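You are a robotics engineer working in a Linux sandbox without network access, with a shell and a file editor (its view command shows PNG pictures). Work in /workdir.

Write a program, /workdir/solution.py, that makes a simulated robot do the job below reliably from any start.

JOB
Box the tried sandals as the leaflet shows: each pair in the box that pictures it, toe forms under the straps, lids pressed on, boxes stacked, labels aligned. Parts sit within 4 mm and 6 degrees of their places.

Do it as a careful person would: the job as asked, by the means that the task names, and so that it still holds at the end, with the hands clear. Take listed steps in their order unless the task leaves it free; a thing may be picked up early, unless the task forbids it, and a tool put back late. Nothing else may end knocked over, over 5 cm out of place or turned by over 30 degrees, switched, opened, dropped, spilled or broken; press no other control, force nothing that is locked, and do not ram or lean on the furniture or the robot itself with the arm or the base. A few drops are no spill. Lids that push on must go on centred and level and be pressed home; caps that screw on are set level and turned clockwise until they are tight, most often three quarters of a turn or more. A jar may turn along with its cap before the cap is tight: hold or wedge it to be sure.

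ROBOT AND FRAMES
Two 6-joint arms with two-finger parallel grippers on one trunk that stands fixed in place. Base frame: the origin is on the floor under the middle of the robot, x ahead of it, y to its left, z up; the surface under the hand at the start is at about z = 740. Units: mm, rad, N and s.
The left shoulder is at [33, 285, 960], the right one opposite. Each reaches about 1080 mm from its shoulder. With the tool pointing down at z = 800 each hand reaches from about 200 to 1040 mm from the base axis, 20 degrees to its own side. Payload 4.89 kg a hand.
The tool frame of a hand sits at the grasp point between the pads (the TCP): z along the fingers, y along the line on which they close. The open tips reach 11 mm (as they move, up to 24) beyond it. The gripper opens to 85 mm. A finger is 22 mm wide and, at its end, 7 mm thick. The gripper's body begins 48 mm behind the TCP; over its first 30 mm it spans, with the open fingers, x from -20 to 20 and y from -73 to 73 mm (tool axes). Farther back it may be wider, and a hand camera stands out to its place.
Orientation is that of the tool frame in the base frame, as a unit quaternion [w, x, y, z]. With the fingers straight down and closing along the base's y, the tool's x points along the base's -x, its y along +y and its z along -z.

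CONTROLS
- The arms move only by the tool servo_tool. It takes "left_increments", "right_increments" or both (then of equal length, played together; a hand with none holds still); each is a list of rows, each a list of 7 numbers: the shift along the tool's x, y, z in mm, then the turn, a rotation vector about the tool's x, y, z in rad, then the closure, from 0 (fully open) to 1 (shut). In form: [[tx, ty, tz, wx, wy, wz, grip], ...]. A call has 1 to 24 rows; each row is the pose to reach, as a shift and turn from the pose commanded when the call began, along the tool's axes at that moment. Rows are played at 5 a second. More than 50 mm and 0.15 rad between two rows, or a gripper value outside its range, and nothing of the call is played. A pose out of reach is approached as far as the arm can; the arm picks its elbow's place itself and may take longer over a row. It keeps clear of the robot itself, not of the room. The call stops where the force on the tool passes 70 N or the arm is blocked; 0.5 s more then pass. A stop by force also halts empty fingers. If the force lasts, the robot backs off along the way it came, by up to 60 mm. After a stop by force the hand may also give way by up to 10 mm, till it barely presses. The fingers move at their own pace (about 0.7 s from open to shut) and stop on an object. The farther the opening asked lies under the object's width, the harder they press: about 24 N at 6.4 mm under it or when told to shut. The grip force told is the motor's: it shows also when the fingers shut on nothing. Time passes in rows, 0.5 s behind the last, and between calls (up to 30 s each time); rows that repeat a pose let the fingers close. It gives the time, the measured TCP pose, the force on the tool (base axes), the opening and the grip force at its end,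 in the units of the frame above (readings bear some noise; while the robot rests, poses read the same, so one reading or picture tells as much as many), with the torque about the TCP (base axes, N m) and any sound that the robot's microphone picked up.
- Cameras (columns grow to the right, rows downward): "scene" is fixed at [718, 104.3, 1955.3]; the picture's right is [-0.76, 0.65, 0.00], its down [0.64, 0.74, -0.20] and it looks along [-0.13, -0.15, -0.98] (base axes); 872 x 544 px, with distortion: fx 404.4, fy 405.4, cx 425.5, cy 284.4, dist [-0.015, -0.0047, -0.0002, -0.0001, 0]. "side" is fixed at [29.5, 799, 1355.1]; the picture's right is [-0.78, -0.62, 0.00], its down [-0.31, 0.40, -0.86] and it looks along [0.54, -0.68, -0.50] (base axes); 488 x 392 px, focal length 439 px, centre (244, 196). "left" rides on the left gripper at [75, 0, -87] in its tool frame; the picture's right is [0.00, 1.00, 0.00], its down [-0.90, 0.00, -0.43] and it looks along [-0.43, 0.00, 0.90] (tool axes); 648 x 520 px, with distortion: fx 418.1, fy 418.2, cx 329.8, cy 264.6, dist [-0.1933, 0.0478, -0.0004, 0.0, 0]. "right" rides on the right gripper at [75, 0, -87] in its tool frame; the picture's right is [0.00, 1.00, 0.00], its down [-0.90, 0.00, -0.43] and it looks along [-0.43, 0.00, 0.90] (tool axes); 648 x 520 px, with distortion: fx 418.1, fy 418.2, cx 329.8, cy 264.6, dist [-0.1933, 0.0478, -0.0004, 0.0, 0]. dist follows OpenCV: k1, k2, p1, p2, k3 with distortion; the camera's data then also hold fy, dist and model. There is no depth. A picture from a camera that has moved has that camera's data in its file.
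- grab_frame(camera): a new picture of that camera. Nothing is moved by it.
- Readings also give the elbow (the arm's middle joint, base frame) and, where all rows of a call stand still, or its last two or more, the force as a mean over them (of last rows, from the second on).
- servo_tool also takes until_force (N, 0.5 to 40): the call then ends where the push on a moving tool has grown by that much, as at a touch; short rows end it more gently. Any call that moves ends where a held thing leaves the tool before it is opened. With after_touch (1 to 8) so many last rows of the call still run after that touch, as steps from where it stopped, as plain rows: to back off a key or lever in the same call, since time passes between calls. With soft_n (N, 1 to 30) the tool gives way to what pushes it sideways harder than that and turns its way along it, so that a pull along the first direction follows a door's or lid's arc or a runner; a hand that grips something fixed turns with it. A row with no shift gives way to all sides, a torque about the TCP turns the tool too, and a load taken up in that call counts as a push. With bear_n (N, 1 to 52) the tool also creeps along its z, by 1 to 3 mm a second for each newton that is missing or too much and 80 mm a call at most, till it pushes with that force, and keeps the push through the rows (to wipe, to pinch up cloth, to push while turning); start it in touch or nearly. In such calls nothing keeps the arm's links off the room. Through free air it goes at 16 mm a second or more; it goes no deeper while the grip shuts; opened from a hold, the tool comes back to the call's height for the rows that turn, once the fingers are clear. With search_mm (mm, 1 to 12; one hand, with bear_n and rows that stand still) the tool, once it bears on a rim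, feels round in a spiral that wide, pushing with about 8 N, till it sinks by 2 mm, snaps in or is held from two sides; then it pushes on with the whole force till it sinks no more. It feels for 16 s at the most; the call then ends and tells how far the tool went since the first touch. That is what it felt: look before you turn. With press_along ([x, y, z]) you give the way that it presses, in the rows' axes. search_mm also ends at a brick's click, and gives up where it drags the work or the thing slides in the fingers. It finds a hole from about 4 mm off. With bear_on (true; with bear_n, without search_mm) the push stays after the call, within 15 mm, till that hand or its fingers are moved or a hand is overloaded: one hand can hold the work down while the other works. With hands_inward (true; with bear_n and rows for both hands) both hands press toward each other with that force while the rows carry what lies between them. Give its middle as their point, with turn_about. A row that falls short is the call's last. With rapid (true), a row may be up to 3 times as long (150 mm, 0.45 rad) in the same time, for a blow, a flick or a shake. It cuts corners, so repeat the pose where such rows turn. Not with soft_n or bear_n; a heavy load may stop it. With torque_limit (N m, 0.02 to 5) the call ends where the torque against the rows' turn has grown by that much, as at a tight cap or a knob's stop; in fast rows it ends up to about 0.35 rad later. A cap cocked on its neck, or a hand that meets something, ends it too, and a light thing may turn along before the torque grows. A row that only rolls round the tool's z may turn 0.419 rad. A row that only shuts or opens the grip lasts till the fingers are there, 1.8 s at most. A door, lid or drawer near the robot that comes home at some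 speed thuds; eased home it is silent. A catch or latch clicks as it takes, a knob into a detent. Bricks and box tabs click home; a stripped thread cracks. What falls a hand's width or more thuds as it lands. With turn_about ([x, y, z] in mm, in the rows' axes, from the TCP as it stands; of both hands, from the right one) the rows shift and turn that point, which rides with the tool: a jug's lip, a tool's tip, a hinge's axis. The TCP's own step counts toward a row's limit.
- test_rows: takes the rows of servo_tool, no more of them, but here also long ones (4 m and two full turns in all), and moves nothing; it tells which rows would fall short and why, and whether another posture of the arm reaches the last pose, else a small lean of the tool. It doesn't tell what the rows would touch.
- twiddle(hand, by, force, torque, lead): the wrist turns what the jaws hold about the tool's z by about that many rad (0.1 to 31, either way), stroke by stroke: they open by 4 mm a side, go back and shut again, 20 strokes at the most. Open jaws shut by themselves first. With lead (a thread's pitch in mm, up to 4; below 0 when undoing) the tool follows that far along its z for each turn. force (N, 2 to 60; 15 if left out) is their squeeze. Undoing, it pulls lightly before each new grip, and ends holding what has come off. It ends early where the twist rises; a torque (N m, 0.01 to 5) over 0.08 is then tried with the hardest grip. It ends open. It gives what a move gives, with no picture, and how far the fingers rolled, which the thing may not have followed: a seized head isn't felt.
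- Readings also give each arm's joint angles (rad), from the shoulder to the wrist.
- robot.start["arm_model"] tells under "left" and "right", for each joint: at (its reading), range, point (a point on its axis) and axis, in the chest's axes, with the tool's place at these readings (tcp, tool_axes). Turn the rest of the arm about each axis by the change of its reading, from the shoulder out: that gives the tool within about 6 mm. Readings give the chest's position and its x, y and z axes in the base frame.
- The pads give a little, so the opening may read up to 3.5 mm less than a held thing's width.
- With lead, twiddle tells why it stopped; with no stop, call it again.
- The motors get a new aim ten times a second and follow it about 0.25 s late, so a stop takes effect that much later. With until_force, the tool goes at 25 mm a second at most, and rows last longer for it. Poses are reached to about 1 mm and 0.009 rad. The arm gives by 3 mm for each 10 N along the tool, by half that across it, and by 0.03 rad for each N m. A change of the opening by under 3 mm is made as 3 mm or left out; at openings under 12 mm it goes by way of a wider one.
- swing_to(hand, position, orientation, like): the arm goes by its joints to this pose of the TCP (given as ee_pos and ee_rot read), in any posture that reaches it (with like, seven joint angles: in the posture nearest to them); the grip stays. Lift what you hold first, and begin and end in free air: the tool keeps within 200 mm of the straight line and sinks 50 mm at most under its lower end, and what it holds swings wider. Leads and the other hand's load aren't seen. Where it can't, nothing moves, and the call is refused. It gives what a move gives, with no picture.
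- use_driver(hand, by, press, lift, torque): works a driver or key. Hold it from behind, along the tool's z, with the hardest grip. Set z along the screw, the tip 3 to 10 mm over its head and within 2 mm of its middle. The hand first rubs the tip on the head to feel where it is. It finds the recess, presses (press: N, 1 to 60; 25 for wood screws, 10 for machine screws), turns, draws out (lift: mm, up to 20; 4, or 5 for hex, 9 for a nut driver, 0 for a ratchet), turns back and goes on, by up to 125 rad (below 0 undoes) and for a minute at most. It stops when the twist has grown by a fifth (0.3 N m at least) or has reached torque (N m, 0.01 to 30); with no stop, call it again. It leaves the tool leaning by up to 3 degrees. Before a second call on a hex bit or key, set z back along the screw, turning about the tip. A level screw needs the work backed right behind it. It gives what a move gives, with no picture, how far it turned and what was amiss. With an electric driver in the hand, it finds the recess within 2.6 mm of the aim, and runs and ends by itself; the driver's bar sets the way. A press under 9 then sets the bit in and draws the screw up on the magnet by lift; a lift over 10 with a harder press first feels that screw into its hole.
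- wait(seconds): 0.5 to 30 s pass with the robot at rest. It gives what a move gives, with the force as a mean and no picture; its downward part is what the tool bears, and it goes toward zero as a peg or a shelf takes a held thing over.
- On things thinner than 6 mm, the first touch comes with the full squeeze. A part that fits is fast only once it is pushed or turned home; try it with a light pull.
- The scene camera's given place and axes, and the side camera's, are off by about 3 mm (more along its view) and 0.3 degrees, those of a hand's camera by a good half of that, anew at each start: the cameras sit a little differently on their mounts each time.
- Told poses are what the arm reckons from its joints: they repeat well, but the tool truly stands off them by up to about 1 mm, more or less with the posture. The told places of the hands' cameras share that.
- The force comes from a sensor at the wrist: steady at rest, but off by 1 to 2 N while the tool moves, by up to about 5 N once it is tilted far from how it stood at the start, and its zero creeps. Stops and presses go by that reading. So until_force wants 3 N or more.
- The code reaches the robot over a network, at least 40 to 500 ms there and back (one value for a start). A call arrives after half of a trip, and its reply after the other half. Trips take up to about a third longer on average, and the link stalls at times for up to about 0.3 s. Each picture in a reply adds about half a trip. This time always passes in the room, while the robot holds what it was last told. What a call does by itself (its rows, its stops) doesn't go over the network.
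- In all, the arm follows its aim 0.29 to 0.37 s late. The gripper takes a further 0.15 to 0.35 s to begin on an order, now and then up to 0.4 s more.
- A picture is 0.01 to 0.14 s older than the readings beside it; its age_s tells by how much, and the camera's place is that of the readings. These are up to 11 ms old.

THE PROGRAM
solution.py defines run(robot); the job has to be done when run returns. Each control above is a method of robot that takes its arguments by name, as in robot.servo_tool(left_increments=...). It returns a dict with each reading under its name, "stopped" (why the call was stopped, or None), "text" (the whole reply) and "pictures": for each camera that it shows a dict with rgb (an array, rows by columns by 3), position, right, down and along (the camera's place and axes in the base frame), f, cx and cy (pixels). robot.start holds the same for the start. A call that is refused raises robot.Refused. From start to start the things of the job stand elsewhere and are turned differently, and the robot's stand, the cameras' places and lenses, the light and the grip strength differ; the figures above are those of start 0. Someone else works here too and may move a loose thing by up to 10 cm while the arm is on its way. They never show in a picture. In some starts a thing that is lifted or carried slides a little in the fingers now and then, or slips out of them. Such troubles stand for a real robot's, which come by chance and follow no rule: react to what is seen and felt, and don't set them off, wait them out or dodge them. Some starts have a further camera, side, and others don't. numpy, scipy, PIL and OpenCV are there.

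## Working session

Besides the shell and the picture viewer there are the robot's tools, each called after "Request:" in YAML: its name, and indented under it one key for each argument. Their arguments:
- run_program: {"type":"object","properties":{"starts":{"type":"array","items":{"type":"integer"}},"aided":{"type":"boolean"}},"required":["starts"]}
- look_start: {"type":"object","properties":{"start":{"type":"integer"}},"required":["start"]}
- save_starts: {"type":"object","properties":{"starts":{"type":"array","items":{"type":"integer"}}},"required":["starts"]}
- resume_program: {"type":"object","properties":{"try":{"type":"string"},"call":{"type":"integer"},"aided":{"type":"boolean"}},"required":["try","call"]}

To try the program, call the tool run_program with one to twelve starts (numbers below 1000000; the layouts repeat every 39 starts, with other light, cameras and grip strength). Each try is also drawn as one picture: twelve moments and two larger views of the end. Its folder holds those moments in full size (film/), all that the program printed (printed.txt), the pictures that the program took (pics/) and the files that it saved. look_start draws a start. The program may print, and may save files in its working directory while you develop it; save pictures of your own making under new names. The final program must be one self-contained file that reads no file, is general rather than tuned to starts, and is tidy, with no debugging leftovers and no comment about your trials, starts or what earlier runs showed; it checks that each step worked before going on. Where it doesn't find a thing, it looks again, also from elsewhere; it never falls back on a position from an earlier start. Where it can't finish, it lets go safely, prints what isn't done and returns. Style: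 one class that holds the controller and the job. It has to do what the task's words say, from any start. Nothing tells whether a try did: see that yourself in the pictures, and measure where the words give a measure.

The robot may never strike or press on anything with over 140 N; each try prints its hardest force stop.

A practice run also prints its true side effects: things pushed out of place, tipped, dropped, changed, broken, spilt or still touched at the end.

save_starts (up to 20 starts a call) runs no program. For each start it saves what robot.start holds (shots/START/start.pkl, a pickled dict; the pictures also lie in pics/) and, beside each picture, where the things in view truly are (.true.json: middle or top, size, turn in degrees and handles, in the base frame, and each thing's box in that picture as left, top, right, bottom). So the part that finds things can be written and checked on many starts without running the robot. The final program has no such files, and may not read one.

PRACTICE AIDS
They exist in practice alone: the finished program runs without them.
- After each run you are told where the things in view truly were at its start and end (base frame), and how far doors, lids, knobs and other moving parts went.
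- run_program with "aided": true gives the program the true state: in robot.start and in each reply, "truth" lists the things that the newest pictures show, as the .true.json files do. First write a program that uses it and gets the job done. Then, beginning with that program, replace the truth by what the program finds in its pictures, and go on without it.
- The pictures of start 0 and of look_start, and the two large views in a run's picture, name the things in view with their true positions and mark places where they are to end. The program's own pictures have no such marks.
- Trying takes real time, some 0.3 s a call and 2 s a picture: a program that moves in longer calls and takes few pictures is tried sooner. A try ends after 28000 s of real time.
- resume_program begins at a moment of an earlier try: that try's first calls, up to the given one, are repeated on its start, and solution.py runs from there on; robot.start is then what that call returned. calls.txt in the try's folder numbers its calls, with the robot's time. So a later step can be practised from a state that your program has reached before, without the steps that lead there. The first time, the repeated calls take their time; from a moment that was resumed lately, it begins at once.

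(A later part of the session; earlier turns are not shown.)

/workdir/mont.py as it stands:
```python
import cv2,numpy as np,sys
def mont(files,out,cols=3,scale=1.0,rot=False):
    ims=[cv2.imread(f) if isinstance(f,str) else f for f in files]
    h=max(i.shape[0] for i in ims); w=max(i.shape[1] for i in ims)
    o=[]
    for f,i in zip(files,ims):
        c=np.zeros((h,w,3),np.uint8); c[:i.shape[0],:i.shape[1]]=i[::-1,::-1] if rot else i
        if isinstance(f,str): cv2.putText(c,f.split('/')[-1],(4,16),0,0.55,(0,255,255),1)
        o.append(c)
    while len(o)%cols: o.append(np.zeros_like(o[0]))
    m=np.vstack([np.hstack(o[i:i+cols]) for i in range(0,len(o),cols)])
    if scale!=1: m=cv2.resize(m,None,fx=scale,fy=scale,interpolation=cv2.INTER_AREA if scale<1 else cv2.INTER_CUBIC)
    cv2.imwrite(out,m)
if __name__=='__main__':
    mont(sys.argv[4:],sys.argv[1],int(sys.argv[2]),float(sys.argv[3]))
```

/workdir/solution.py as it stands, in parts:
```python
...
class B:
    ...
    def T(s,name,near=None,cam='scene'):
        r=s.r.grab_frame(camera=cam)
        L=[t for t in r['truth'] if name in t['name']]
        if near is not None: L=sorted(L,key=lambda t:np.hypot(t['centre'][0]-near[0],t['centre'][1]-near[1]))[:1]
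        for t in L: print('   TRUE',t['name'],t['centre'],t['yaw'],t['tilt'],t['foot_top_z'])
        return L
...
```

View /workdir/tmp/a.png

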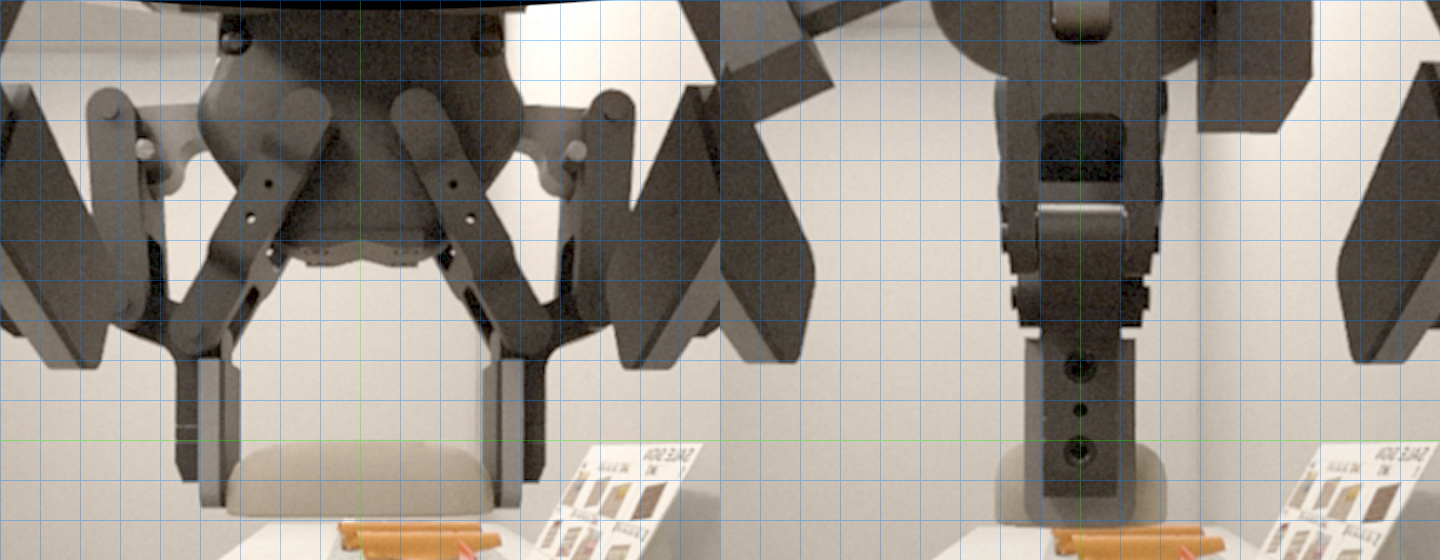

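```bash
cd /workdir
cat > base2.py <<'EOF'
import numpy as np, cv2, json
from scipy.spatial.transform import Rotation as Rot
DOWN=np.diag([-1.,1.,-1.])
def Rz(a): return Rot.from_euler('z',a,degrees=True).as_matrix()
def Ry(a): return Rot.from_euler('y',a,degrees=True).as_matrix()
def Rx(a): return Rot.from_euler('x',a,degrees=True).as_matrix()
def wrap(a): return (a+180)%360-180
def ext(w): return 11+np.sqrt(57.5**2-(37-(85-w)/2)**2)-44
def V(*a): return np.array(a,float)
class B:
    def __init__(s,robot):
        s.r=robot; s.last=robot.start; s.grip={h:float(np.clip(1-robot.start[h+'_width']/85.3,0,1)) for h in('left','right')}
    def pose(s,h):
        q=s.last[h+'_ee_rot']; return np.array(s.last[h+'_ee_pos'],float),Rot.from_quat([q[1],q[2],q[3],q[0]]).as_matrix()
    def heading(s,h,p): return np.degrees(np.arctan2(p[1]-(285 if h=='left' else -285),p[0]-33))
    def path(s,h,p,R,step,astep):
        p0,R0=s.pose(h)
        e0=Rot.from_matrix(R0@DOWN).as_euler('ZYX',degrees=True); e1=Rot.from_matrix(R@DOWN).as_euler('ZYX',degrees=True)
        h0,h1=s.heading(h,p0),s.heading(h,p)
        e0[0]=h0+wrap(e0[0]-h0); e1[0]=h1+wrap(e1[0]-h1)
        n=int(max(1,np.ceil(np.linalg.norm(p-p0)/step),np.ceil(np.linalg.norm(e1-e0)/astep)))
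        return [(p0+(p-p0)*k/n,Rot.from_euler('ZYX',e0+(e1-e0)*k/n,degrees=True).as_matrix()@DOWN) for k in range(1,n+1)]
    def play(s,h,poses,g=None,hold=0,**kw):
        if g is not None: s.grip[h]=g
        poses=poses+poses[-1:]*hold
        while poses:
            p0,R0=s.pose(h); part,poses=poses[:20],poses[20:]
            rows=[[*map(float,R0.T@(p-p0)),*map(float,Rot.from_matrix(R0.T@R).as_rotvec()),s.grip[h]] for p,R in part]
            s.last=s.r.servo_tool(**{h+'_increments':rows},**kw)
            if s.last['stopped']: break
        return s.last
    def move(s,h,p,R=None,g=None,step=40,astep=7.5,hold=0,fine=False,t=None,**kw):
        p=np.array(p,float)
        if R is None: R=s.pose(h)[1]
        s.play(h,s.path(h,p,R,step,astep),g,hold,**kw)
        for _ in range(3 if fine else 0):
            if np.linalg.norm(s.pose(h)[0]-p)<0.5 or s.last['stopped']: break
            s.play(h,[(p,R)])
        if t is not None or s.last['stopped'] or np.linalg.norm(s.pose(h)[0]-p)>3: s.say(h,f'{t} want {np.round(p,1)}')
        return s.last
    def jaws(s,h,g,t=None):
        s.play(h,[s.pose(h)],g,hold=2)
        if t is not None: s.say(h,t)
    def say(s,h,t=''):
        l=s.last; print(f"{t} {h} {l[h+'_ee_pos']} F {l[h+'_force']} T {l[h+'_torque']} w {l[h+'_width']} gf {l[h+'_gripper_force']} {str(l['stopped'])[:40]} t {l['time']}")
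    def shot(s,cam,name=None,show=(),near=None):
        r=s.r.grab_frame(camera=cam); pic=r['pictures'][cam]
        if name:
            cv2.imwrite(f'{name}.png',pic['rgb'][:,:,::-1])
            d={k:np.asarray(v).tolist() for k,v in pic.items() if k!='rgb'}
            d['truth']=r.get('truth'); d['state']={k:v for k,v in s.last.items() if k.endswith(('pos','rot','width'))}
            json.dump(d,open(f'{name}.json','w'))
        out=[]
        for nm in show:
            q=near if near is not None else s.pose(cam)[0]
            L=sorted([t for t in r['truth'] if nm in t['name']],key=lambda t:np.hypot(t['centre'][0]-q[0],t['centre'][1]-q[1]))[:1]
            for t in L: print('   TRUE',name,t['name'],t['centre'],t['yaw'],t['tilt'],t['foot_top_z']); out.append(t)
        return out
EOF
cat base2.py > solution.py; cat >> solution.py <<'EOF'
def sandal(b,h,src,yaw,foot,dst,dyaw,tag):
    sl=4*foot
    def tcp(c,a,z): return V(c[0],c[1],z)+Rz(a)@V(33,0,0)
    R=Rz(yaw+90+sl)@DOWN
    b.move(h,tcp(src,yaw,900),R,0.0); b.move(h,tcp(src,yaw,798),R,step=20,fine=True)
    b.jaws(h,.36,'grip'); b.shot(h,tag+'0',['coral slide'])
    b.move(h,tcp(src,yaw,930),R,step=25); b.shot(h,tag+'1',['coral slide'])
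    R=Rz(dyaw+90+sl)@DOWN
    b.move(h,tcp(dst,dyaw,930),R,step=30); b.shot(h,tag+'2',['coral slide'])
    b.move(h,tcp(dst,dyaw,812),R,step=20,fine=True,t='low'); b.shot(h,tag+'3',['coral slide'])
    b.move(h,tcp(dst,dyaw,800),R,step=4,t='down'); b.shot(h,tag+'4',['coral slide'])
    b.jaws(h,.05,'open'); b.move(h,tcp(dst,dyaw,950),R,step=25); b.shot(h,tag+'5',['coral slide'])
def run(robot):
    b=B(robot)
    b.move('left',[400,450,1050],DOWN)
    sandal(b,'right',(413,-439),-3,1,(440,96),0,'a')
    b.move('right',[400,-450,1050],DOWN)
    sandal(b,'left',(437,221),177,-1,(440,10),180,'b')
EOF
```

```text
(no output)
```

Request:
run_program:
  starts: [2]
  aided: true

```text
start 2: the program ran to its end; ended at 55 s after 40 calls; force stops 0; side effects: none; picture: runs/015_start2/film.png
truly, at the start (base frame, mm): coral slide sandal middle [413.0, -439.0, 775.0], turned -3.0 degrees; toe form middle [635.0, 385.0, 758.0], turned 125.0 degrees; coral slide sandal middle [437.0, 221.0, 775.0], turned 177.0 degrees; toe form middle [624.0, -484.0, 758.0], turned -71.0 degrees; lagoon sandal box middle [440.0, -163.0, 797.0], turned -90.0 degrees; teal cross-strap sandal middle [437.0, 357.0, 774.0], turned 172.0 degrees; toe form middle [796.0, 353.0, 758.0], turned -87.0 degrees; teal cross-strap sandal middle [437.0, -330.0, 774.0], turned 3.0 degrees; toe form middle [774.0, -455.0, 758.0], turned 153.0 degrees; navy box lid middle [712.0, 117.0, 763.0], turned -180.0 degrees; navy box lid middle [712.0, -227.0, 763.0], turned -180.0 degrees; coral sandal box middle [440.0, 53.0, 797.0], turned -90.0 degrees; returns board middle [540.0, -55.0, 744.0], turned -90.0 degrees; number one cube middle [580.0, -584.0, 754.0], turned -88.0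 degrees; number nine cube middle [642.0, -584.0, 754.0], turned -89.0 degrees; number three cube middle [704.0, -584.0, 754.0], turned -92.0 degrees
truly, at the end (base frame, mm): coral slide sandal middle [437.0, 96.0, 779.0], turned -1.0 degrees; toe form middle [635.0, 385.0, 758.0], turned 125.0 degrees; coral slide sandal middle [442.0, 10.0, 779.0], turned -179.0 degrees; toe form middle [624.0, -484.0, 758.0], turned -71.0 degrees; lagoon sandal box middle [440.0, -163.0, 797.0], turned -90.0 degrees; teal cross-strap sandal middle [437.0, 357.0, 774.0], turned 172.0 degrees; toe form middle [796.0, 353.0, 758.0], turned -87.0 degrees; teal cross-strap sandal middle [437.0, -330.0, 774.0], turned 3.0 degrees; toe form middle [774.0, -455.0, 758.0], turned 153.0 degrees; navy box lid middle [712.0, 117.0, 763.0], turned -180.0 degrees; navy box lid middle [712.0, -227.0, 763.0], turned -180.0 degrees; coral sandal box middle [440.0, 53.0, 797.0], turned -90.0 degrees; returns board middle [540.0, -55.0, 744.0], turned -90.0 degrees; number one cube middle [580.0, -584.0, 754.0], turned -88.0 degrees; number nine cube middle [580.0, -646.0, 754.0], turned -94.0 degrees; number nine cube middle [642.0, -584.0, 754.0], turned -89.0 degrees
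grip right [446.5, -441.1, 800.4] F [1.2, 0.4, 6.6] T [-0.11, -0.2, -0.04] w 63.2 gf 22.7 None t 10.7
   TRUE a0 coral slide sandal [411.0, -439.0, 775.0] -4.0 0 [749.0, 801.0]
   TRUE a1 coral slide sandal [409.0, -438.0, 903.0] -4.0 1 [876.0, 930.0]
   TRUE a2 coral slide sandal [437.0, 96.0, 905.0] -1.0 1 [877.0, 932.0]
low want [473.  96. 812.] right [473.7, 95.2, 812.4] F [0.0, 1.0, -0.8] T [-0.15, -0.05, 0.0] w 62.9 gf 21.4 None t 21.7
   TRUE a3 coral slide sandal [437.0, 96.0, 787.0] -1.0 1 [760.0, 814.0]
down want [473.  96. 800.] right [472.6, 96.2, 804.3] F [-2.7, -1.2, 9.9] T [-0.11, -0.2, 0.03] w 63.2 gf 22.7 None t 23.3
   TRUE a4 coral slide sandal [437.0, 97.0, 779.0] -1.0 0 [753.0, 805.0]
open right [472.6, 96.2, 804.4] F [-0.1, 0.2, 0.2] T [-0.02, -0.04, 0.0] w 81.2 gf 0.1 None t 25.9
None want [473.  96. 950.] right [473.3, 95.7, 945.6] F [-0.1, 0.3, 0.0] T [-0.05, -0.02, -0.01] w 81.2 gf 0.0 None t 27.8
   TRUE a5 coral slide sandal [437.0, 97.0, 779.0] -1.0 0 [753.0, 805.0]
grip left [402.5, 223.0, 800.4] F [-2.4, -0.6, 4.2] T [0.04, 0.0, -0.08] w 63.2 gf 23.0 None t 41.3
   TRUE b0 coral slide sandal [438.0, 220.0, 775.0] 177.0 0 [749.0, 801.0]
   TRUE b1 coral slide sandal [440.0, 220.0, 903.0] 178.0 0 [876.0, 929.0]
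   TRUE b2 coral slide sandal [441.0, 8.0, 904.0] 180.0 0 [877.0, 930.0]
low want [407.  10. 812.] left [406.9, 9.7, 811.7] F [0.4, 0.4, -0.7] T [0.05, 0.08, -0.01] w 62.9 gf 21.7 None t 48.5
   TRUE b3 coral slide sandal [442.0, 9.0, 786.0] -180.0 0 [760.0, 813.0]
down want [407.  10. 800.] left [406.7, 9.7, 804.1] F [-4.1, 1.3, 10.0] T [-0.02, 0.23, -0.11] w 63.2 gf 23.0 None t 49.9
   TRUE b4 coral slide sandal [442.0, 9.0, 779.0] -179.0 0 [753.0, 805.0]
open left [406.7, 9.8, 804.2] F [-0.4, -0.1, 0.3] T [0.02, -0.05, 0.01] w 81.2 gf 0.1 None t 52.6
None want [407.  10. 950.] left [406.5, 9.8, 946.4] F [-0.1, 0.2, -0.2] T [-0.04, -0.02, -0.01] w 81.2 gf 0.0 None t 54.5
   TRUE b5 coral slide sandal [442.0, 10.0, 779.0] -179.0 0 [753.0, 805.0]
```

```bash
cd /workdir; d=runs/015_start2; python mont.py tmp/a.png 3 0.75 $d/a2.png $d/a3.png $d/a5.png $d/b2.png $d/b3.png $d/b5.png; tail -3 $d/calls.txt
```

```text
38 52.6 s servo_tool
39 54.5 s servo_tool
40 54.5 s grab_frame
```

View /workdir/tmp/a.png

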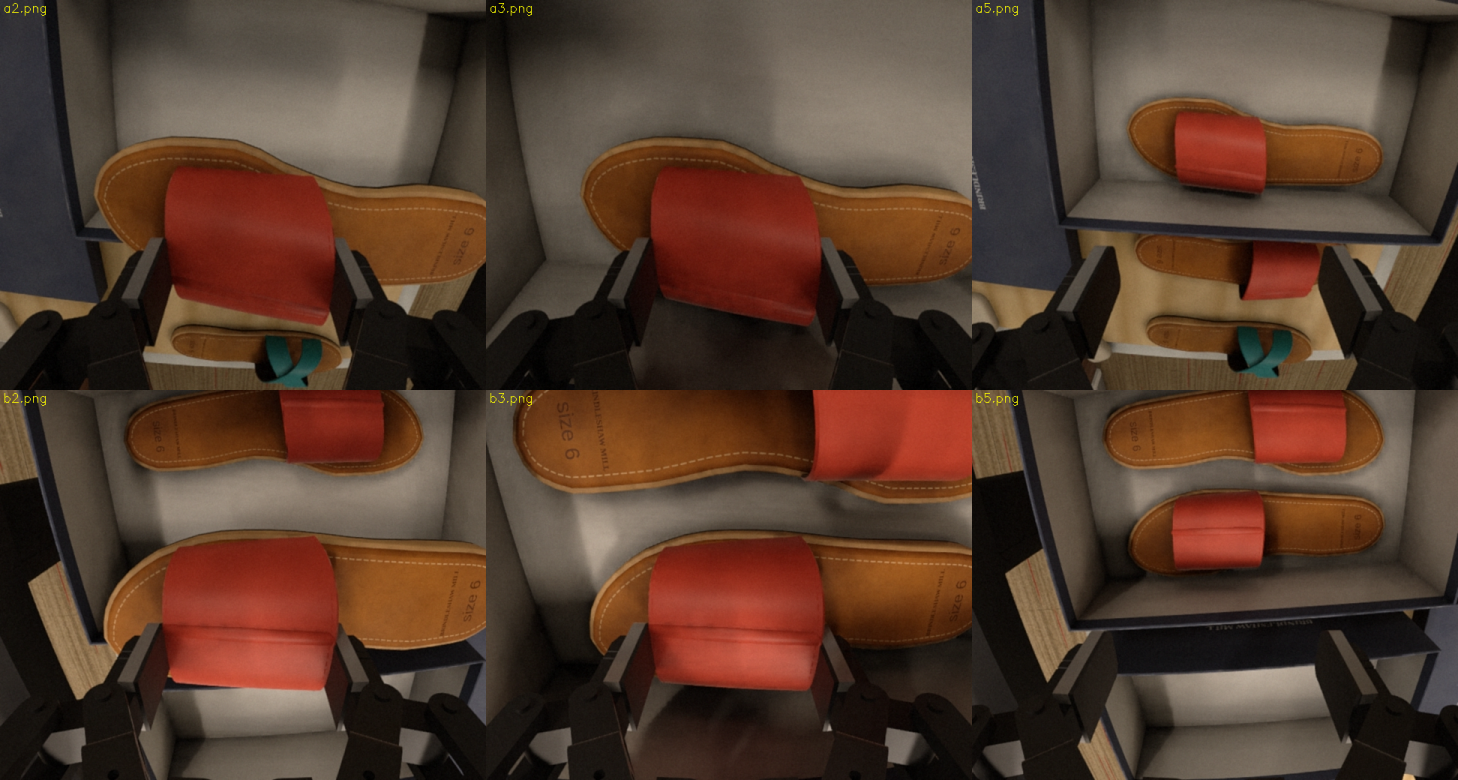

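```bash
cd /workdir
cat base2.py > solution.py; cat >> solution.py <<'EOF'
def form(b,h,src,yaw,c,a,foot,tag):
    S=lambda x,y,z: V(c[0],c[1],768.5)+Rz(a)@V(x,y,z)
    R=Rz(yaw+90)@DOWN
    b.move(h,[*src,900],R,0.0); b.move(h,[*src,767.5],R,step=20,fine=True)
    b.jaws(h,.26,'grip'); b.move(h,[*src,900],R,step=25)
    R=Rz(a+90)@DOWN; y=2*foot
    b.move(h,S(-62,y,130),R,step=30); b.move(h,S(-62,y,26),R,step=20,fine=True); b.shot(h,tag+'0',['toe'])
    b.move(h,S(-62,y,18.5),R,step=3,t='down'); b.jaws(h,.1,'open'); b.shot(h,tag+'1',['toe'])
    b.move(h,S(-62,y,110),R,step=20); b.shot(h,tag+'2',['toe','coral slide'])
    def P(x,z,lean):
        R=Rz(a)@Ry(lean)@Rz(90)@DOWN
        return S(x,y,z)-24.2*R[:,2],R
    b.move(h,*P(-116,90,15),g=1.0,hold=3)
    b.move(h,*P(-116,3,15),step=12,t='behind'); b.shot(h,tag+'3',['toe'])
    b.move(h,*P(-85,3,0),step=5,astep=2.5,t='p1'); b.shot(h,tag+'4',['toe'])
    b.move(h,*P(-55,3,-4),step=5,t='p2'); b.shot(h,None,['toe'])
    b.move(h,*P(-35,3,-6),step=5,t='p3'); b.shot(h,None,['toe'])
    b.move(h,*P(-28,3,-6),step=3,t='p4'); b.shot(h,None,['toe'])
    b.move(h,*P(-22,3,-6),step=3,t='p5'); b.shot(h,tag+'5',['toe','coral slide'])
    b.move(h,*P(-40,10,-6),step=10); b.move(h,S(-30,y,150),Rz(a+90)@DOWN,g=0.); b.shot(h,tag+'6',['toe','coral slide'])
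def run(robot):
    b=B(robot)
    form(b,'left',(635,385),125,(437,97),-1,1,'a')
    b.move('left',[400,450,1050],DOWN)
    form(b,'right',(624,-484),-71,(442,10),-179,-1,'b')
EOF
```

```text
(no output)
```

Request:
resume_program:
  try: "runs/015_start2"
  call: 40
  aided: true

```text
start 2: the program ran to its end; ended at 141 s after 67 calls; force stops 1, the hardest at 82 N; side effects: none; picture: runs/016_start2/film.png
truly, at the start (base frame, mm): coral slide sandal middle [413.0, -439.0, 775.0], turned -3.0 degrees; toe form middle [635.0, 385.0, 758.0], turned 125.0 degrees; coral slide sandal middle [437.0, 221.0, 775.0], turned 177.0 degrees; toe form middle [624.0, -484.0, 758.0], turned -71.0 degrees; lagoon sandal box middle [440.0, -163.0, 797.0], turned -90.0 degrees; teal cross-strap sandal middle [437.0, 357.0, 774.0], turned 172.0 degrees; toe form middle [796.0, 353.0, 758.0], turned -87.0 degrees; teal cross-strap sandal middle [437.0, -330.0, 774.0], turned 3.0 degrees; toe form middle [774.0, -455.0, 758.0], turned 153.0 degrees; navy box lid middle [712.0, 117.0, 763.0], turned -180.0 degrees; navy box lid middle [712.0, -227.0, 763.0], turned -180.0 degrees; coral sandal box middle [440.0, 53.0, 797.0], turned -90.0 degrees; returns board middle [540.0, -55.0, 744.0], turned -90.0 degrees; number one cube middle [580.0, -584.0, 754.0], turned -88.0 degrees; number nine cube middle [642.0, -584.0, 754.0], turned -89.0 degrees; number three cube middle [704.0, -584.0, 754.0], turned -92.0 degrees
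truly, at the end (base frame, mm): coral slide sandal middle [386.0, 49.0, 779.0], turned 2.0 degrees; toe form middle [541.0, 285.0, 758.0], turned -151.0 degrees; coral slide sandal middle [396.0, -41.0, 779.0], turned -178.0 degrees; toe form middle [422.0, 8.0, 775.0], turned -178.0 degrees; lagoon sandal box middle [442.0, -179.0, 797.0], turned -88.0 degrees; teal cross-strap sandal middle [437.0, 357.0, 774.0], turned 172.0 degrees; toe form middle [796.0, 353.0, 758.0], turned -87.0 degrees; teal cross-strap sandal middle [437.0, -330.0, 774.0], turned 3.0 degrees; toe form middle [774.0, -455.0, 758.0], turned 153.0 degrees; navy box lid middle [712.0, 117.0, 763.0], turned -180.0 degrees; navy box lid middle [712.0, -227.0, 763.0], turned -180.0 degrees; coral sandal box middle [394.0, 5.0, 797.0], turned -86.0 degrees; returns board middle [540.0, -55.0, 744.0], turned -90.0 degrees
51.0 0 [749.0, 768.0]
p5 want [412.5  99.4 795.6] left [413.0, 99.8, 794.9] F [-0.2, -0.1, -0.1] T [0.01, -0.04, -0.02] w 0.0 gf 21.7 None t 95.1
   TRUE a5 toe form [541.0, 285.0, 758.0] -151.0 0 [749.0, 768.0]
   TRUE a5 coral slide sandal [428.0, 40.0, 779.0] 1.0 0 [753.0, 805.0]
   TRUE a6 toe form [541.0, 285.0, 758.0] -151.0 0 [749.0, 768.0]
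   TRUE a6 coral slide sandal [428.0, 40.0, 779.0] 1.0 0 [753.0, 805.0]
grip right [623.3, -483.5, 768.2] F [-1.0, 0.8, 3.0] T [-0.15, -0.13, 0.0] w 67.9 gf 12.7 None t 110.2
None want [504.   13.1 794.5] right [502.8, 13.3, 791.4] F [-0.1, 0.4, 0.5] T [-0.05, -0.03, 0.0] w 68.5 gf 15.7 None t 121.7
   TRUE b0 toe form [503.0, 9.0, 781.0] -179.0 45 [760.0, 802.0]
down want [504.   13.1 787. ] right [504.0, 13.4, 787.0] F [-0.2, 0.1, 1.3] T [-0.06, -0.01, 0.0] w 68.5 gf 15.5 None t 122.9
open right [504.0, 13.4, 786.9] F [-0.2, 0.3, 0.6] T [-0.06, -0.04, 0.0] w 76.3 gf 0.1 None t 124.4
   TRUE b1 toe form [505.0, 10.0, 774.0] -177.0 48 [752.0, 796.0]
   TRUE b2 toe form [505.0, 10.0, 774.0] -177.0 48 [752.0, 796.0]
   TRUE b2 coral slide sandal [436.0, -39.0, 779.0] -178.0 0 [753.0, 805.0]
behind want [551.7  13.9 794.9] right [551.3, 14.4, 798.0] F [-5.0, 0.3, 6.8] T [-0.03, -0.46, 0.01] w 0.0 gf 21.9 None t 130.2
   TRUE b3 toe form [506.0, 10.0, 773.0] -177.0 48 [752.0, 795.0]
p1 want [527.   13.5 795.7] right [527.3, 13.9, 794.6] F [-1.7, 0.2, 5.0] T [-0.01, -0.35, 0.0] w 0.0 gf 21.6 None t 132.6
   TRUE b4 toe form [483.0, 9.0, 774.0] -176.0 50 [752.0, 795.0]
p2 want [498.6  13.  795.6] right [499.1, 12.6, 794.9] F [2.8, 0.3, 0.9] T [0.07, 0.07, -0.02] w 0.0 gf 21.7 None t 134.6
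   TRUE None toe form [454.0, 8.0, 775.0] -176.0 54 [751.0, 798.0]
p3 want [479.5  12.7 795.6] right [479.4, 12.4, 795.1] F [0.7, 0.3, 1.1] T [-0.04, -0.11, 0.0] w 0.0 gf 21.4 None t 136.1
   TRUE None toe form [433.0, 8.0, 775.0] -176.0 55 [751.0, 798.0]
p4 want [472.5  12.5 795.6] right [472.8, 13.0, 795.5] F [1.9, 0.0, 1.1] T [0.01, -0.06, -0.02] w 0.0 gf 21.9 None t 137.5
   TRUE None toe form [426.0, 9.0, 775.0] -176.0 56 [751.0, 799.0]
p5 want [466.5  12.4 795.6] right [466.6, 12.0, 796.0] F [1.7, 0.8, 0.8] T [0.0, -0.11, -0.01] w 0.0 gf 21.2 None t 138.9
   TRUE b5 toe form [420.0, 8.0, 775.0] -176.0 56 [751.0, 799.0]
   TRUE b5 coral slide sandal [386.0, 49.0, 779.0] 2.0 0 [753.0, 805.0]
   TRUE b6 toe form [422.0, 8.0, 775.0] -178.0 58 [752.0, 798.0]
   TRUE b6 coral slide sandal [396.0, -41.0, 779.0] -178.0 0 [753.0, 805.0]
```

```bash
cd /workdir; d=runs/016_start2; head -12 $d/printed.txt | cut -c1-220; grep -n "" $d/calls.txt | sed -n 38,56p
```

```text
grip left [634.8, 384.5, 768.0] F [-0.8, -0.2, 3.5] T [0.03, -0.05, 0.0] w 67.9 gf 13.2 None t 64.7
None want [375.  100.1 898.5] left [524.1, 265.7, 899.0] F [0.5, 0.3, -0.3] T [-0.03, 0.08, 0.0] w 63.2 gf 0.0 stopped in row 14 (left hand): the held  t 69.9
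None want [375.  100.1 794.5] left [379.9, 100.6, 813.0] F [-5.6, 3.1, 12.6] T [-0.15, -0.7, -0.04] w 69.1 gf 2.4 stopped in row 1 (left hand): the force  t 75.4
   TRUE a0 toe form [541.0, 285.0, 758.0] -151.0 0 [749.0, 768.0]
down want [375.  100.1 787. ] left [377.8, 100.6, 811.3] F [-11.3, 15.8, 64.5] T [-1.15, -3.72, 0.36] w 71.9 gf 13.4 None t 78.0
open left [376.6, 99.3, 809.0] F [-9.4, 8.1, 56.9] T [-0.84, -3.05, 0.29] w 81.5 gf 5.8 None t 80.2
   TRUE a1 toe form [541.0, 285.0, 758.0] -151.0 0 [749.0, 768.0]
None want [375.  100.1 878.5] left [381.2, 98.8, 853.2] F [-0.5, -0.4, 0.1] T [0.07, -0.06, -0.01] w 76.3 gf 0.0 None t 82.5
   TRUE a2 toe form [541.0, 285.0, 758.0] -151.0 0 [749.0, 768.0]
   TRUE a2 coral slide sandal [427.0, 44.0, 779.0] 0.0 0 [753.0, 805.0]
behind want [327.3 100.9 794.9] left [327.9, 101.9, 794.6] F [0.0, 0.2, 0.3] T [-0.04, 0.03, 0.04] w 0.0 gf 22.0 None t 86.6
   TRUE a3 toe form [541.0, 285.0, 758.0] -151.0 0 [749.0, 768.0]
38:38 52.6 s servo_tool
39:39 54.5 s servo_tool
40:40 54.5 s grab_frame
41:41 57.6 s servo_tool
42:42 59.7 s servo_tool
43:43 60.6 s servo_tool
44:44 61.5 s servo_tool
45:45 62.4 s servo_tool
46:46 64.7 s servo_tool
47:47 66.6 s servo_tool
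48:48 69.9 s servo_tool
49:49 74.4 s servo_tool
50:50 75.4 s servo_tool
51:51 75.5 s grab_frame
52:52 78.0 s servo_tool
53:53 80.2 s servo_tool
54:54 80.2 s grab_frame
55:55 82.5 s servo_tool
56:56 82.6 s grab_frame
```

View /workdir/runs/016_start2/film.png

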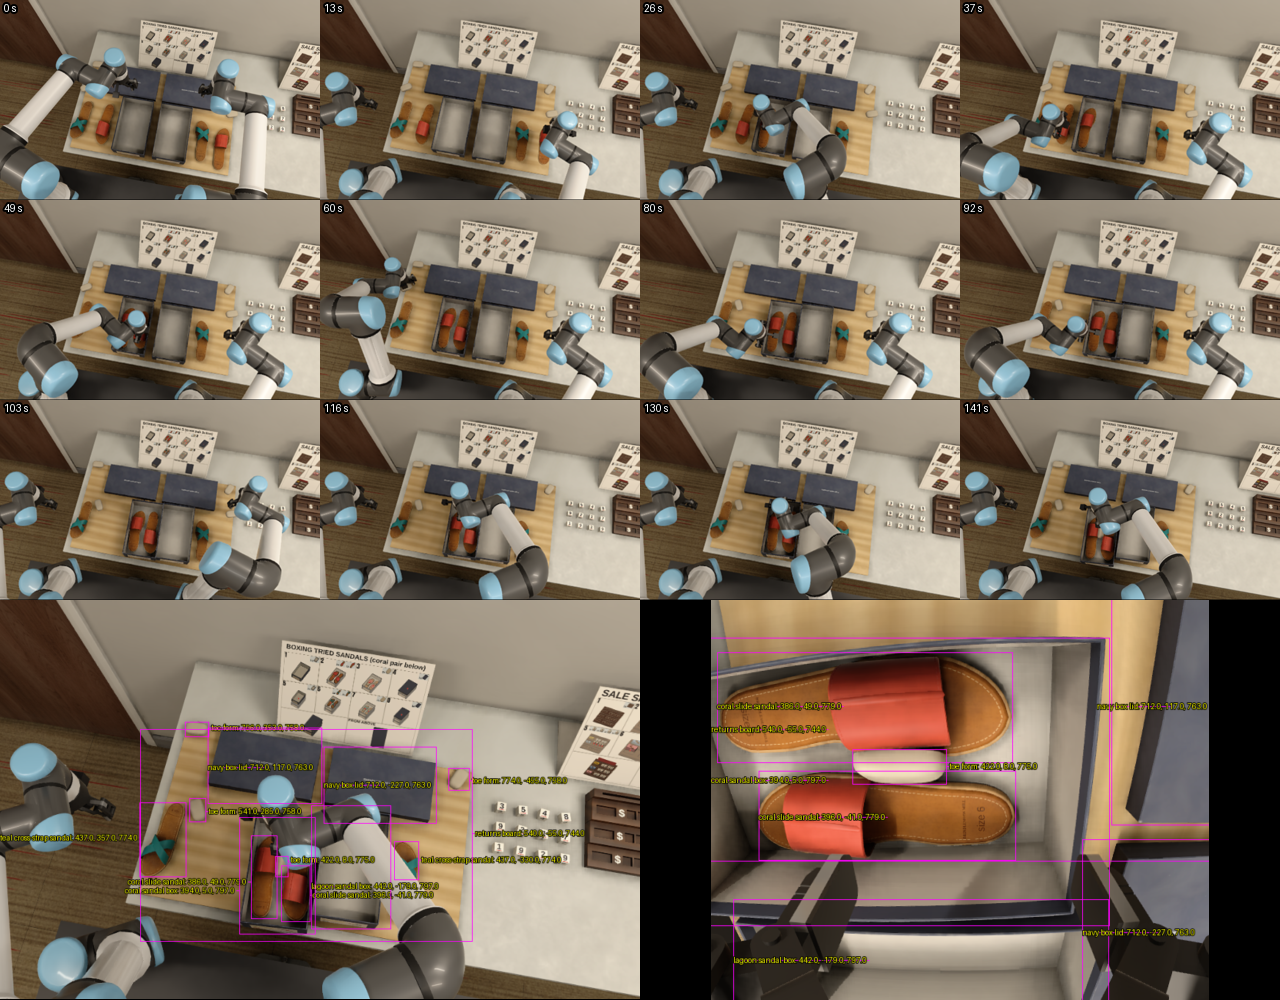

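```bash
cd /workdir; python - <<'EOF'
s=open('base2.py').read()
s=s.replace("""        return s.last
    def jaws""","""        if s.last['stopped'] and not kw: raise RuntimeError(s.last['stopped'])
        return s.last
    def jaws""")
open('base2.py','w').write(s)
t=open('solution.py').read()
t=t[t.index('def form('):].replace("b.jaws(h,.26,'grip')","b.jaws(h,.32,'grip')").replace("b.move(h,[*src,900],R,step=25)","b.move(h,[*src,900],R,step=25,t='up'); b.shot(h,tag+'u',['toe'])")
open('solution.py','w').write(s+t)
EOF
```

```text
(no output)
```

Request:
resume_program:
  try: "runs/015_start2"
  call: 40
  aided: true

```text
start 2: the program ran to its end; ended at 135 s after 63 calls; force stops 0; side effects: none; picture: runs/017_start2/film.png
truly, at the start (base frame, mm): coral slide sandal middle [413.0, -439.0, 775.0], turned -3.0 degrees; toe form middle [635.0, 385.0, 758.0], turned 125.0 degrees; coral slide sandal middle [437.0, 221.0, 775.0], turned 177.0 degrees; toe form middle [624.0, -484.0, 758.0], turned -71.0 degrees; lagoon sandal box middle [440.0, -163.0, 797.0], turned -90.0 degrees; teal cross-strap sandal middle [437.0, 357.0, 774.0], turned 172.0 degrees; toe form middle [796.0, 353.0, 758.0], turned -87.0 degrees; teal cross-strap sandal middle [437.0, -330.0, 774.0], turned 3.0 degrees; toe form middle [774.0, -455.0, 758.0], turned 153.0 degrees; navy box lid middle [712.0, 117.0, 763.0], turned -180.0 degrees; navy box lid middle [712.0, -227.0, 763.0], turned -180.0 degrees; coral sandal box middle [440.0, 53.0, 797.0], turned -90.0 degrees; returns board middle [540.0, -55.0, 744.0], turned -90.0 degrees; number one cube middle [580.0, -584.0, 754.0], turned -88.0 degrees; number nine cube middle [642.0, -584.0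, 754.0], turned -89.0 degrees; number three cube middle [704.0, -584.0, 754.0], turned -92.0 degrees
truly, at the end (base frame, mm): coral slide sandal middle [437.0, 96.0, 779.0], turned -1.0 degrees; toe form middle [453.0, 97.0, 774.0], turned -2.0 degrees; coral slide sandal middle [442.0, 9.0, 779.0], turned -179.0 degrees; toe form middle [426.0, 14.0, 774.0], turned 179.0 degrees; lagoon sandal box middle [440.0, -163.0, 797.0], turned -90.0 degrees; teal cross-strap sandal middle [437.0, 357.0, 774.0], turned 172.0 degrees; toe form middle [796.0, 353.0, 758.0], turned -87.0 degrees; teal cross-strap sandal middle [437.0, -330.0, 774.0], turned 3.0 degrees; toe form middle [774.0, -455.0, 758.0], turned 153.0 degrees; navy box lid middle [712.0, 117.0, 763.0], turned -180.0 degrees; navy box lid middle [712.0, -227.0, 763.0], turned -180.0 degrees; coral sandal box middle [440.0, 53.0, 797.0], turned -90.0 degrees; returns board middle [540.0, -55.0, 744.0], turned -90.0 degrees
6] left [413.0, 98.9, 795.9] F [-1.6, 0.4, 2.5] T [0.0, -0.05, -0.01] w 0.0 gf 19.5 None t 92.7
   TRUE a5 toe form [453.0, 97.0, 774.0] -2.0 1 [764.0, 784.0]
   TRUE a5 coral slide sandal [437.0, 96.0, 779.0] -1.0 0 [753.0, 805.0]
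   TRUE a6 toe form [453.0, 97.0, 774.0] -2.0 1 [764.0, 784.0]
   TRUE a6 coral slide sandal [437.0, 96.0, 779.0] -1.0 0 [753.0, 805.0]
grip right [623.9, -483.6, 768.8] F [-0.9, 0.0, 3.9] T [-0.02, -0.09, -0.01] w 66.0 gf 23.3 None t 105.9
up want [ 624. -484.  900.] right [624.2, -484.9, 899.0] F [-0.2, 1.1, 0.8] T [-0.16, -0.04, 0.0] w 65.7 gf 22.2 None t 107.8
   TRUE bu toe form [625.0, -485.0, 889.0] -71.0 0 [879.0, 898.0]
   TRUE b0 toe form [504.0, 12.0, 784.0] -178.0 0 [775.0, 794.0]
down want [504.   13.1 787. ] right [504.5, 12.8, 787.2] F [0.0, 0.8, 2.7] T [-0.15, 0.02, 0.0] w 65.7 gf 22.4 None t 116.3
open right [504.1, 12.7, 786.4] F [-0.1, 1.1, 0.4] T [-0.16, -0.03, 0.0] w 76.9 gf 0.1 None t 118.0
   TRUE b1 toe form [504.0, 12.0, 777.0] -179.0 0 [768.0, 787.0]
   TRUE b2 toe form [504.0, 12.0, 777.0] -179.0 0 [768.0, 787.0]
   TRUE b2 coral slide sandal [442.0, 9.0, 779.0] -179.0 0 [753.0, 805.0]
behind want [551.7  13.9 794.9] right [551.5, 14.0, 795.1] F [-0.1, 1.2, 0.9] T [-0.15, 0.03, -0.04] w 0.0 gf 21.4 None t 123.9
   TRUE b3 toe form [504.0, 12.0, 777.0] -179.0 0 [768.0, 787.0]
p1 want [527.   13.5 795.7] right [527.3, 13.3, 795.6] F [-0.5, 0.7, 0.5] T [-0.09, -0.09, -0.02] w 0.0 gf 20.9 None t 125.9
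   TRUE b4 toe form [484.0, 13.0, 777.0] 179.0 3 [765.0, 788.0]
p2 want [498.6  13.  795.6] right [498.4, 12.9, 795.8] F [0.4, 0.3, 1.0] T [-0.05, 0.02, 0.0] w 0.0 gf 21.1 None t 127.9
   TRUE None toe form [455.0, 13.0, 775.0] 177.0 2 [765.0, 786.0]
p3 want [479.5  12.7 795.6] right [479.9, 12.7, 795.0] F [0.2, -0.1, 0.7] T [0.02, 0.0, -0.01] w 0.0 gf 20.8 None t 129.4
   TRUE None toe form [436.0, 14.0, 775.0] 179.0 2 [765.0, 785.0]
p4 want [472.5  12.5 795.6] right [472.1, 12.6, 796.2] F [0.6, 0.0, 1.3] T [-0.01, 0.0, 0.0] w 0.0 gf 21.4 None t 130.8
   TRUE None toe form [431.0, 14.0, 775.0] 179.0 1 [764.0, 785.0]
p5 want [466.5  12.4 795.6] right [467.0, 12.5, 795.9] F [1.4, 0.8, 3.2] T [-0.11, -0.03, 0.02] w 0.0 gf 21.7 None t 132.0
   TRUE b5 toe form [426.0, 14.0, 774.0] 179.0 1 [764.0, 784.0]
   TRUE b5 coral slide sandal [442.0, 9.0, 779.0] -179.0 0 [753.0, 805.0]
   TRUE b6 toe form [426.0, 14.0, 774.0] 179.0 1 [764.0, 785.0]
   TRUE b6 coral slide sandal [442.0, 9.0, 779.0] -179.0 0 [753.0, 805.0]
```

```bash
cd /workdir; d=runs/017_start2; head -24 $d/printed.txt | cut -c1-200; python mont.py tmp/a.png 3 0.75 $d/a1.png $d/a2.png $d/a3.png $d/a4.png $d/a5.png $d/b6.png
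```

```text
grip left [634.9, 384.9, 768.4] F [-0.4, 0.0, 3.5] T [-0.01, -0.01, 0.0] w 64.8 gf 16.1 None t 62.9
up want [635. 385. 900.] left [634.7, 384.9, 898.8] F [-0.2, -0.1, -0.3] T [0.01, -0.02, -0.01] w 64.5 gf 16.3 None t 64.8
   TRUE au toe form [635.0, 385.0, 889.0] 125.0 1 [879.0, 898.0]
   TRUE a0 toe form [376.0, 99.0, 781.0] -3.0 3 [770.0, 793.0]
down want [375.  100.1 787. ] left [375.2, 100.2, 790.0] F [-0.2, 1.8, 7.6] T [-0.06, -0.2, 0.06] w 63.9 gf 14.5 None t 76.0
open left [375.3, 100.2, 790.3] F [0.2, 0.0, 0.5] T [0.01, 0.04, 0.01] w 77.2 gf 0.1 None t 78.1
   TRUE a1 toe form [376.0, 99.0, 777.0] -4.0 1 [767.0, 787.0]
None want [375.  100.1 878.5] left [375.3, 100.1, 875.0] F [0.1, -0.2, -0.5] T [0.04, 0.03, 0.0] w 77.2 gf 0.0 None t 79.9
   TRUE a2 toe form [376.0, 99.0, 777.0] -4.0 1 [767.0, 787.0]
   TRUE a2 coral slide sandal [437.0, 96.0, 779.0] -1.0 0 [753.0, 805.0]
behind want [327.3 100.9 794.9] left [327.9, 101.1, 795.0] F [-0.1, 0.1, 0.7] T [-0.03, -0.01, 0.04] w 0.0 gf 19.7 None t 84.0
   TRUE a3 toe form [376.0, 99.0, 777.0] -4.0 1 [767.0, 787.0]
p1 want [352.  100.5 795.7] left [351.7, 100.1, 795.5] F [-0.5, 0.1, 0.1] T [-0.02, -0.06, -0.01] w 0.0 gf 19.3 None t 86.2
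   TRUE a4 toe form [394.0, 98.0, 777.0] -2.0 3 [766.0, 788.0]
p2 want [380.4 100.  795.6] left [380.4, 100.2, 795.8] F [-0.6, -0.2, 0.1] T [0.02, -0.08, -0.01] w 0.0 gf 19.5 None t 88.1
   TRUE None toe form [422.0, 99.0, 775.0] 0.0 2 [765.0, 786.0]
p3 want [399.5  99.7 795.6] left [399.6, 99.8, 795.9] F [-2.0, 0.0, 2.0] T [0.07, -0.12, 0.0] w 0.0 gf 19.0 None t 89.9
   TRUE None toe form [441.0, 98.0, 775.0] -2.0 2 [764.0, 785.0]
p4 want [406.5  99.5 795.6] left [406.1, 99.1, 795.6] F [-2.1, 0.2, 3.4] T [-0.01, -0.06, 0.0] w 0.0 gf 19.5 None t 91.2
   TRUE None toe form [446.0, 97.0, 774.0] -2.0 1 [764.0, 784.0]
p5 want [412.5  99.4 795.6] left [413.0, 98.9, 795.9] F [-1.6, 0.4, 2.5] T [0.0, -0.05, -0.01] w 0.0 gf 19.5 None t 92.7
   TRUE a5 toe form [453.0, 97.0, 774.0] -2.0 1 [764.0, 784.0]
   TRUE a5 coral slide sandal [437.0, 96.0, 779.0] -1.0 0 [753.0, 805.0]
   TRUE a6 toe form [453.0, 97.0, 774.0] -2.0 1 [764.0, 784.0]
```

View /workdir/tmp/a.png

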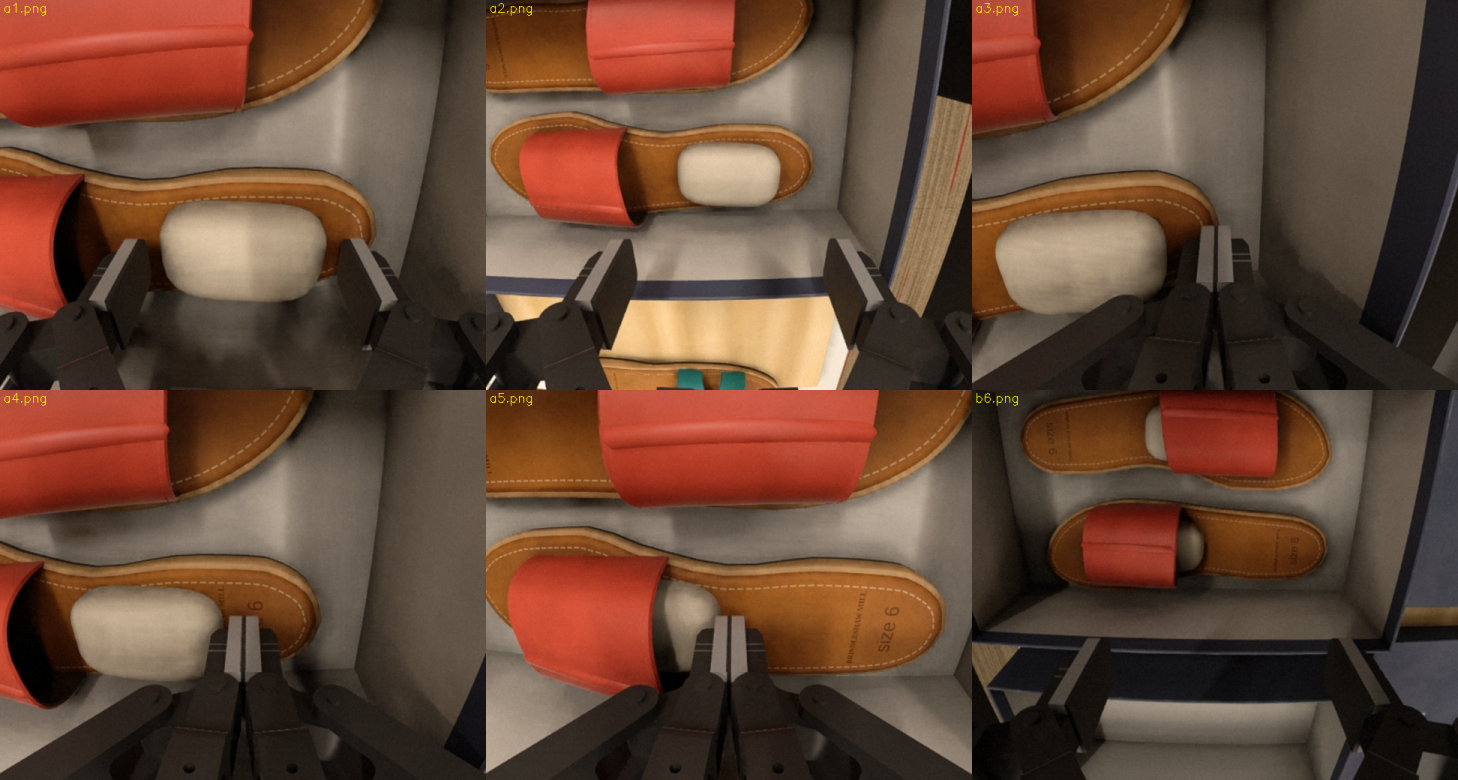

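```bash
cd /workdir; d=runs/017_start2; python - <<'EOF'
from mont import mont
import cv2,numpy as np
d='runs/017_start2/'
ims=[cv2.resize((255*(cv2.imread(d+n+'.png')[230:450,160:500]/255.)**0.7).astype(np.uint8),None,fx=1.5,fy=1.5,interpolation=cv2.INTER_CUBIC) for n in('au','a0','bu','b0')]
mont(ims,'tmp/a.png',2)
EOF
```

```text
(no output)
```

View /workdir/tmp/a.png

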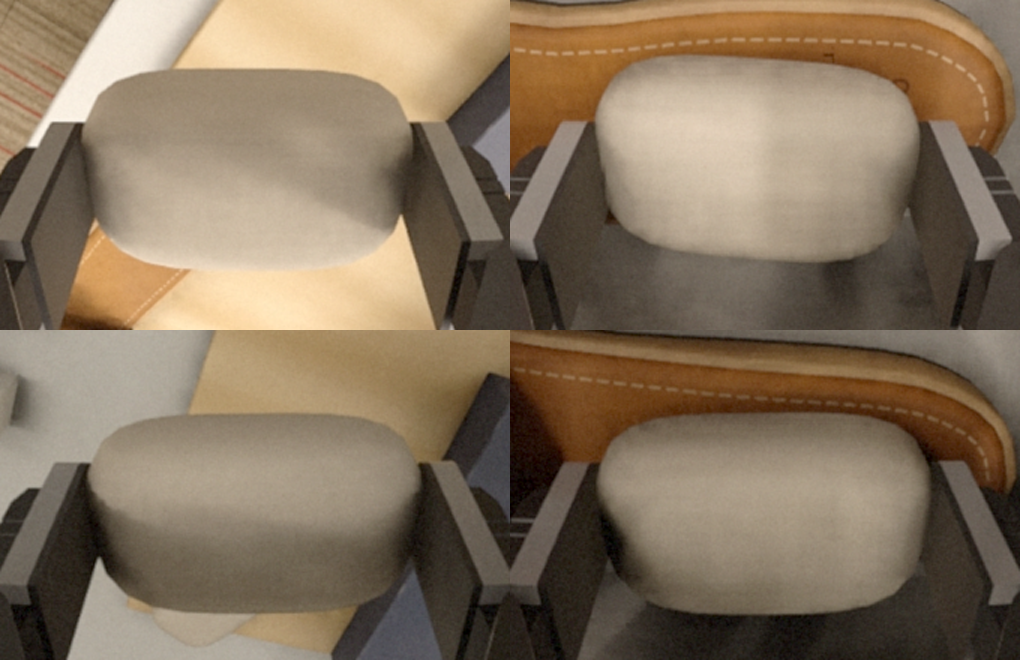

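```bash
cd /workdir; cat base2.py > solution.py; cat >> solution.py <<'EOF'
def run(robot):
    b=B(robot)
    for h,src,yaw in (('left',(635,385),125),('right',(774,-455),153)):
        R=Rz(yaw+90)@DOWN
        b.move(h,[*src,900],R,0.0); b.move(h,[*src,775],R,step=20,fine=True)
        b.move(h,[*src,755],R,step=2,until_force=4,t='touch')
        b.move(h,[*src,790],R)
        for z,g in ((767.5,.26),(767.5,.32),(765,.24),(765,.27),(765,.32),(763,.27),(763,1.0)):
            b.move(h,[*src,z+3],R,step=10,fine=True); b.move(h,[*src,z],R)
            b.jaws(h,g); l=b.last; o=f"{h} z{z} g{g}: z {l[h+'_ee_pos'][2]} Fz {l[h+'_force'][2]} w {l[h+'_width']} gf {l[h+'_gripper_force']} |"
            b.move(h,[*src,780],R,step=5,hold=1)
            for k in range(3):
                l=b.last; o+=f" {l[h+'_width']}/{l[h+'_gripper_force']}"
                b.last=robot.wait(seconds=4)
            t=[t for t in robot.grab_frame(camera=h)['truth'] if 'toe' in t['name'] and np.hypot(t['centre'][0]-src[0],t['centre'][1]-src[1])<40][0]
            print(o,'below',round(l[h+'_ee_pos'][2]-t['centre'][2],1),t['tilt'],t['centre'])
            b.move(h,[*src,767],R,step=5); b.jaws(h,0.)
            src=t['centre'][:2]
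        b.move(h,[*src,1000],R)
EOF
```

```text
(no output)
```

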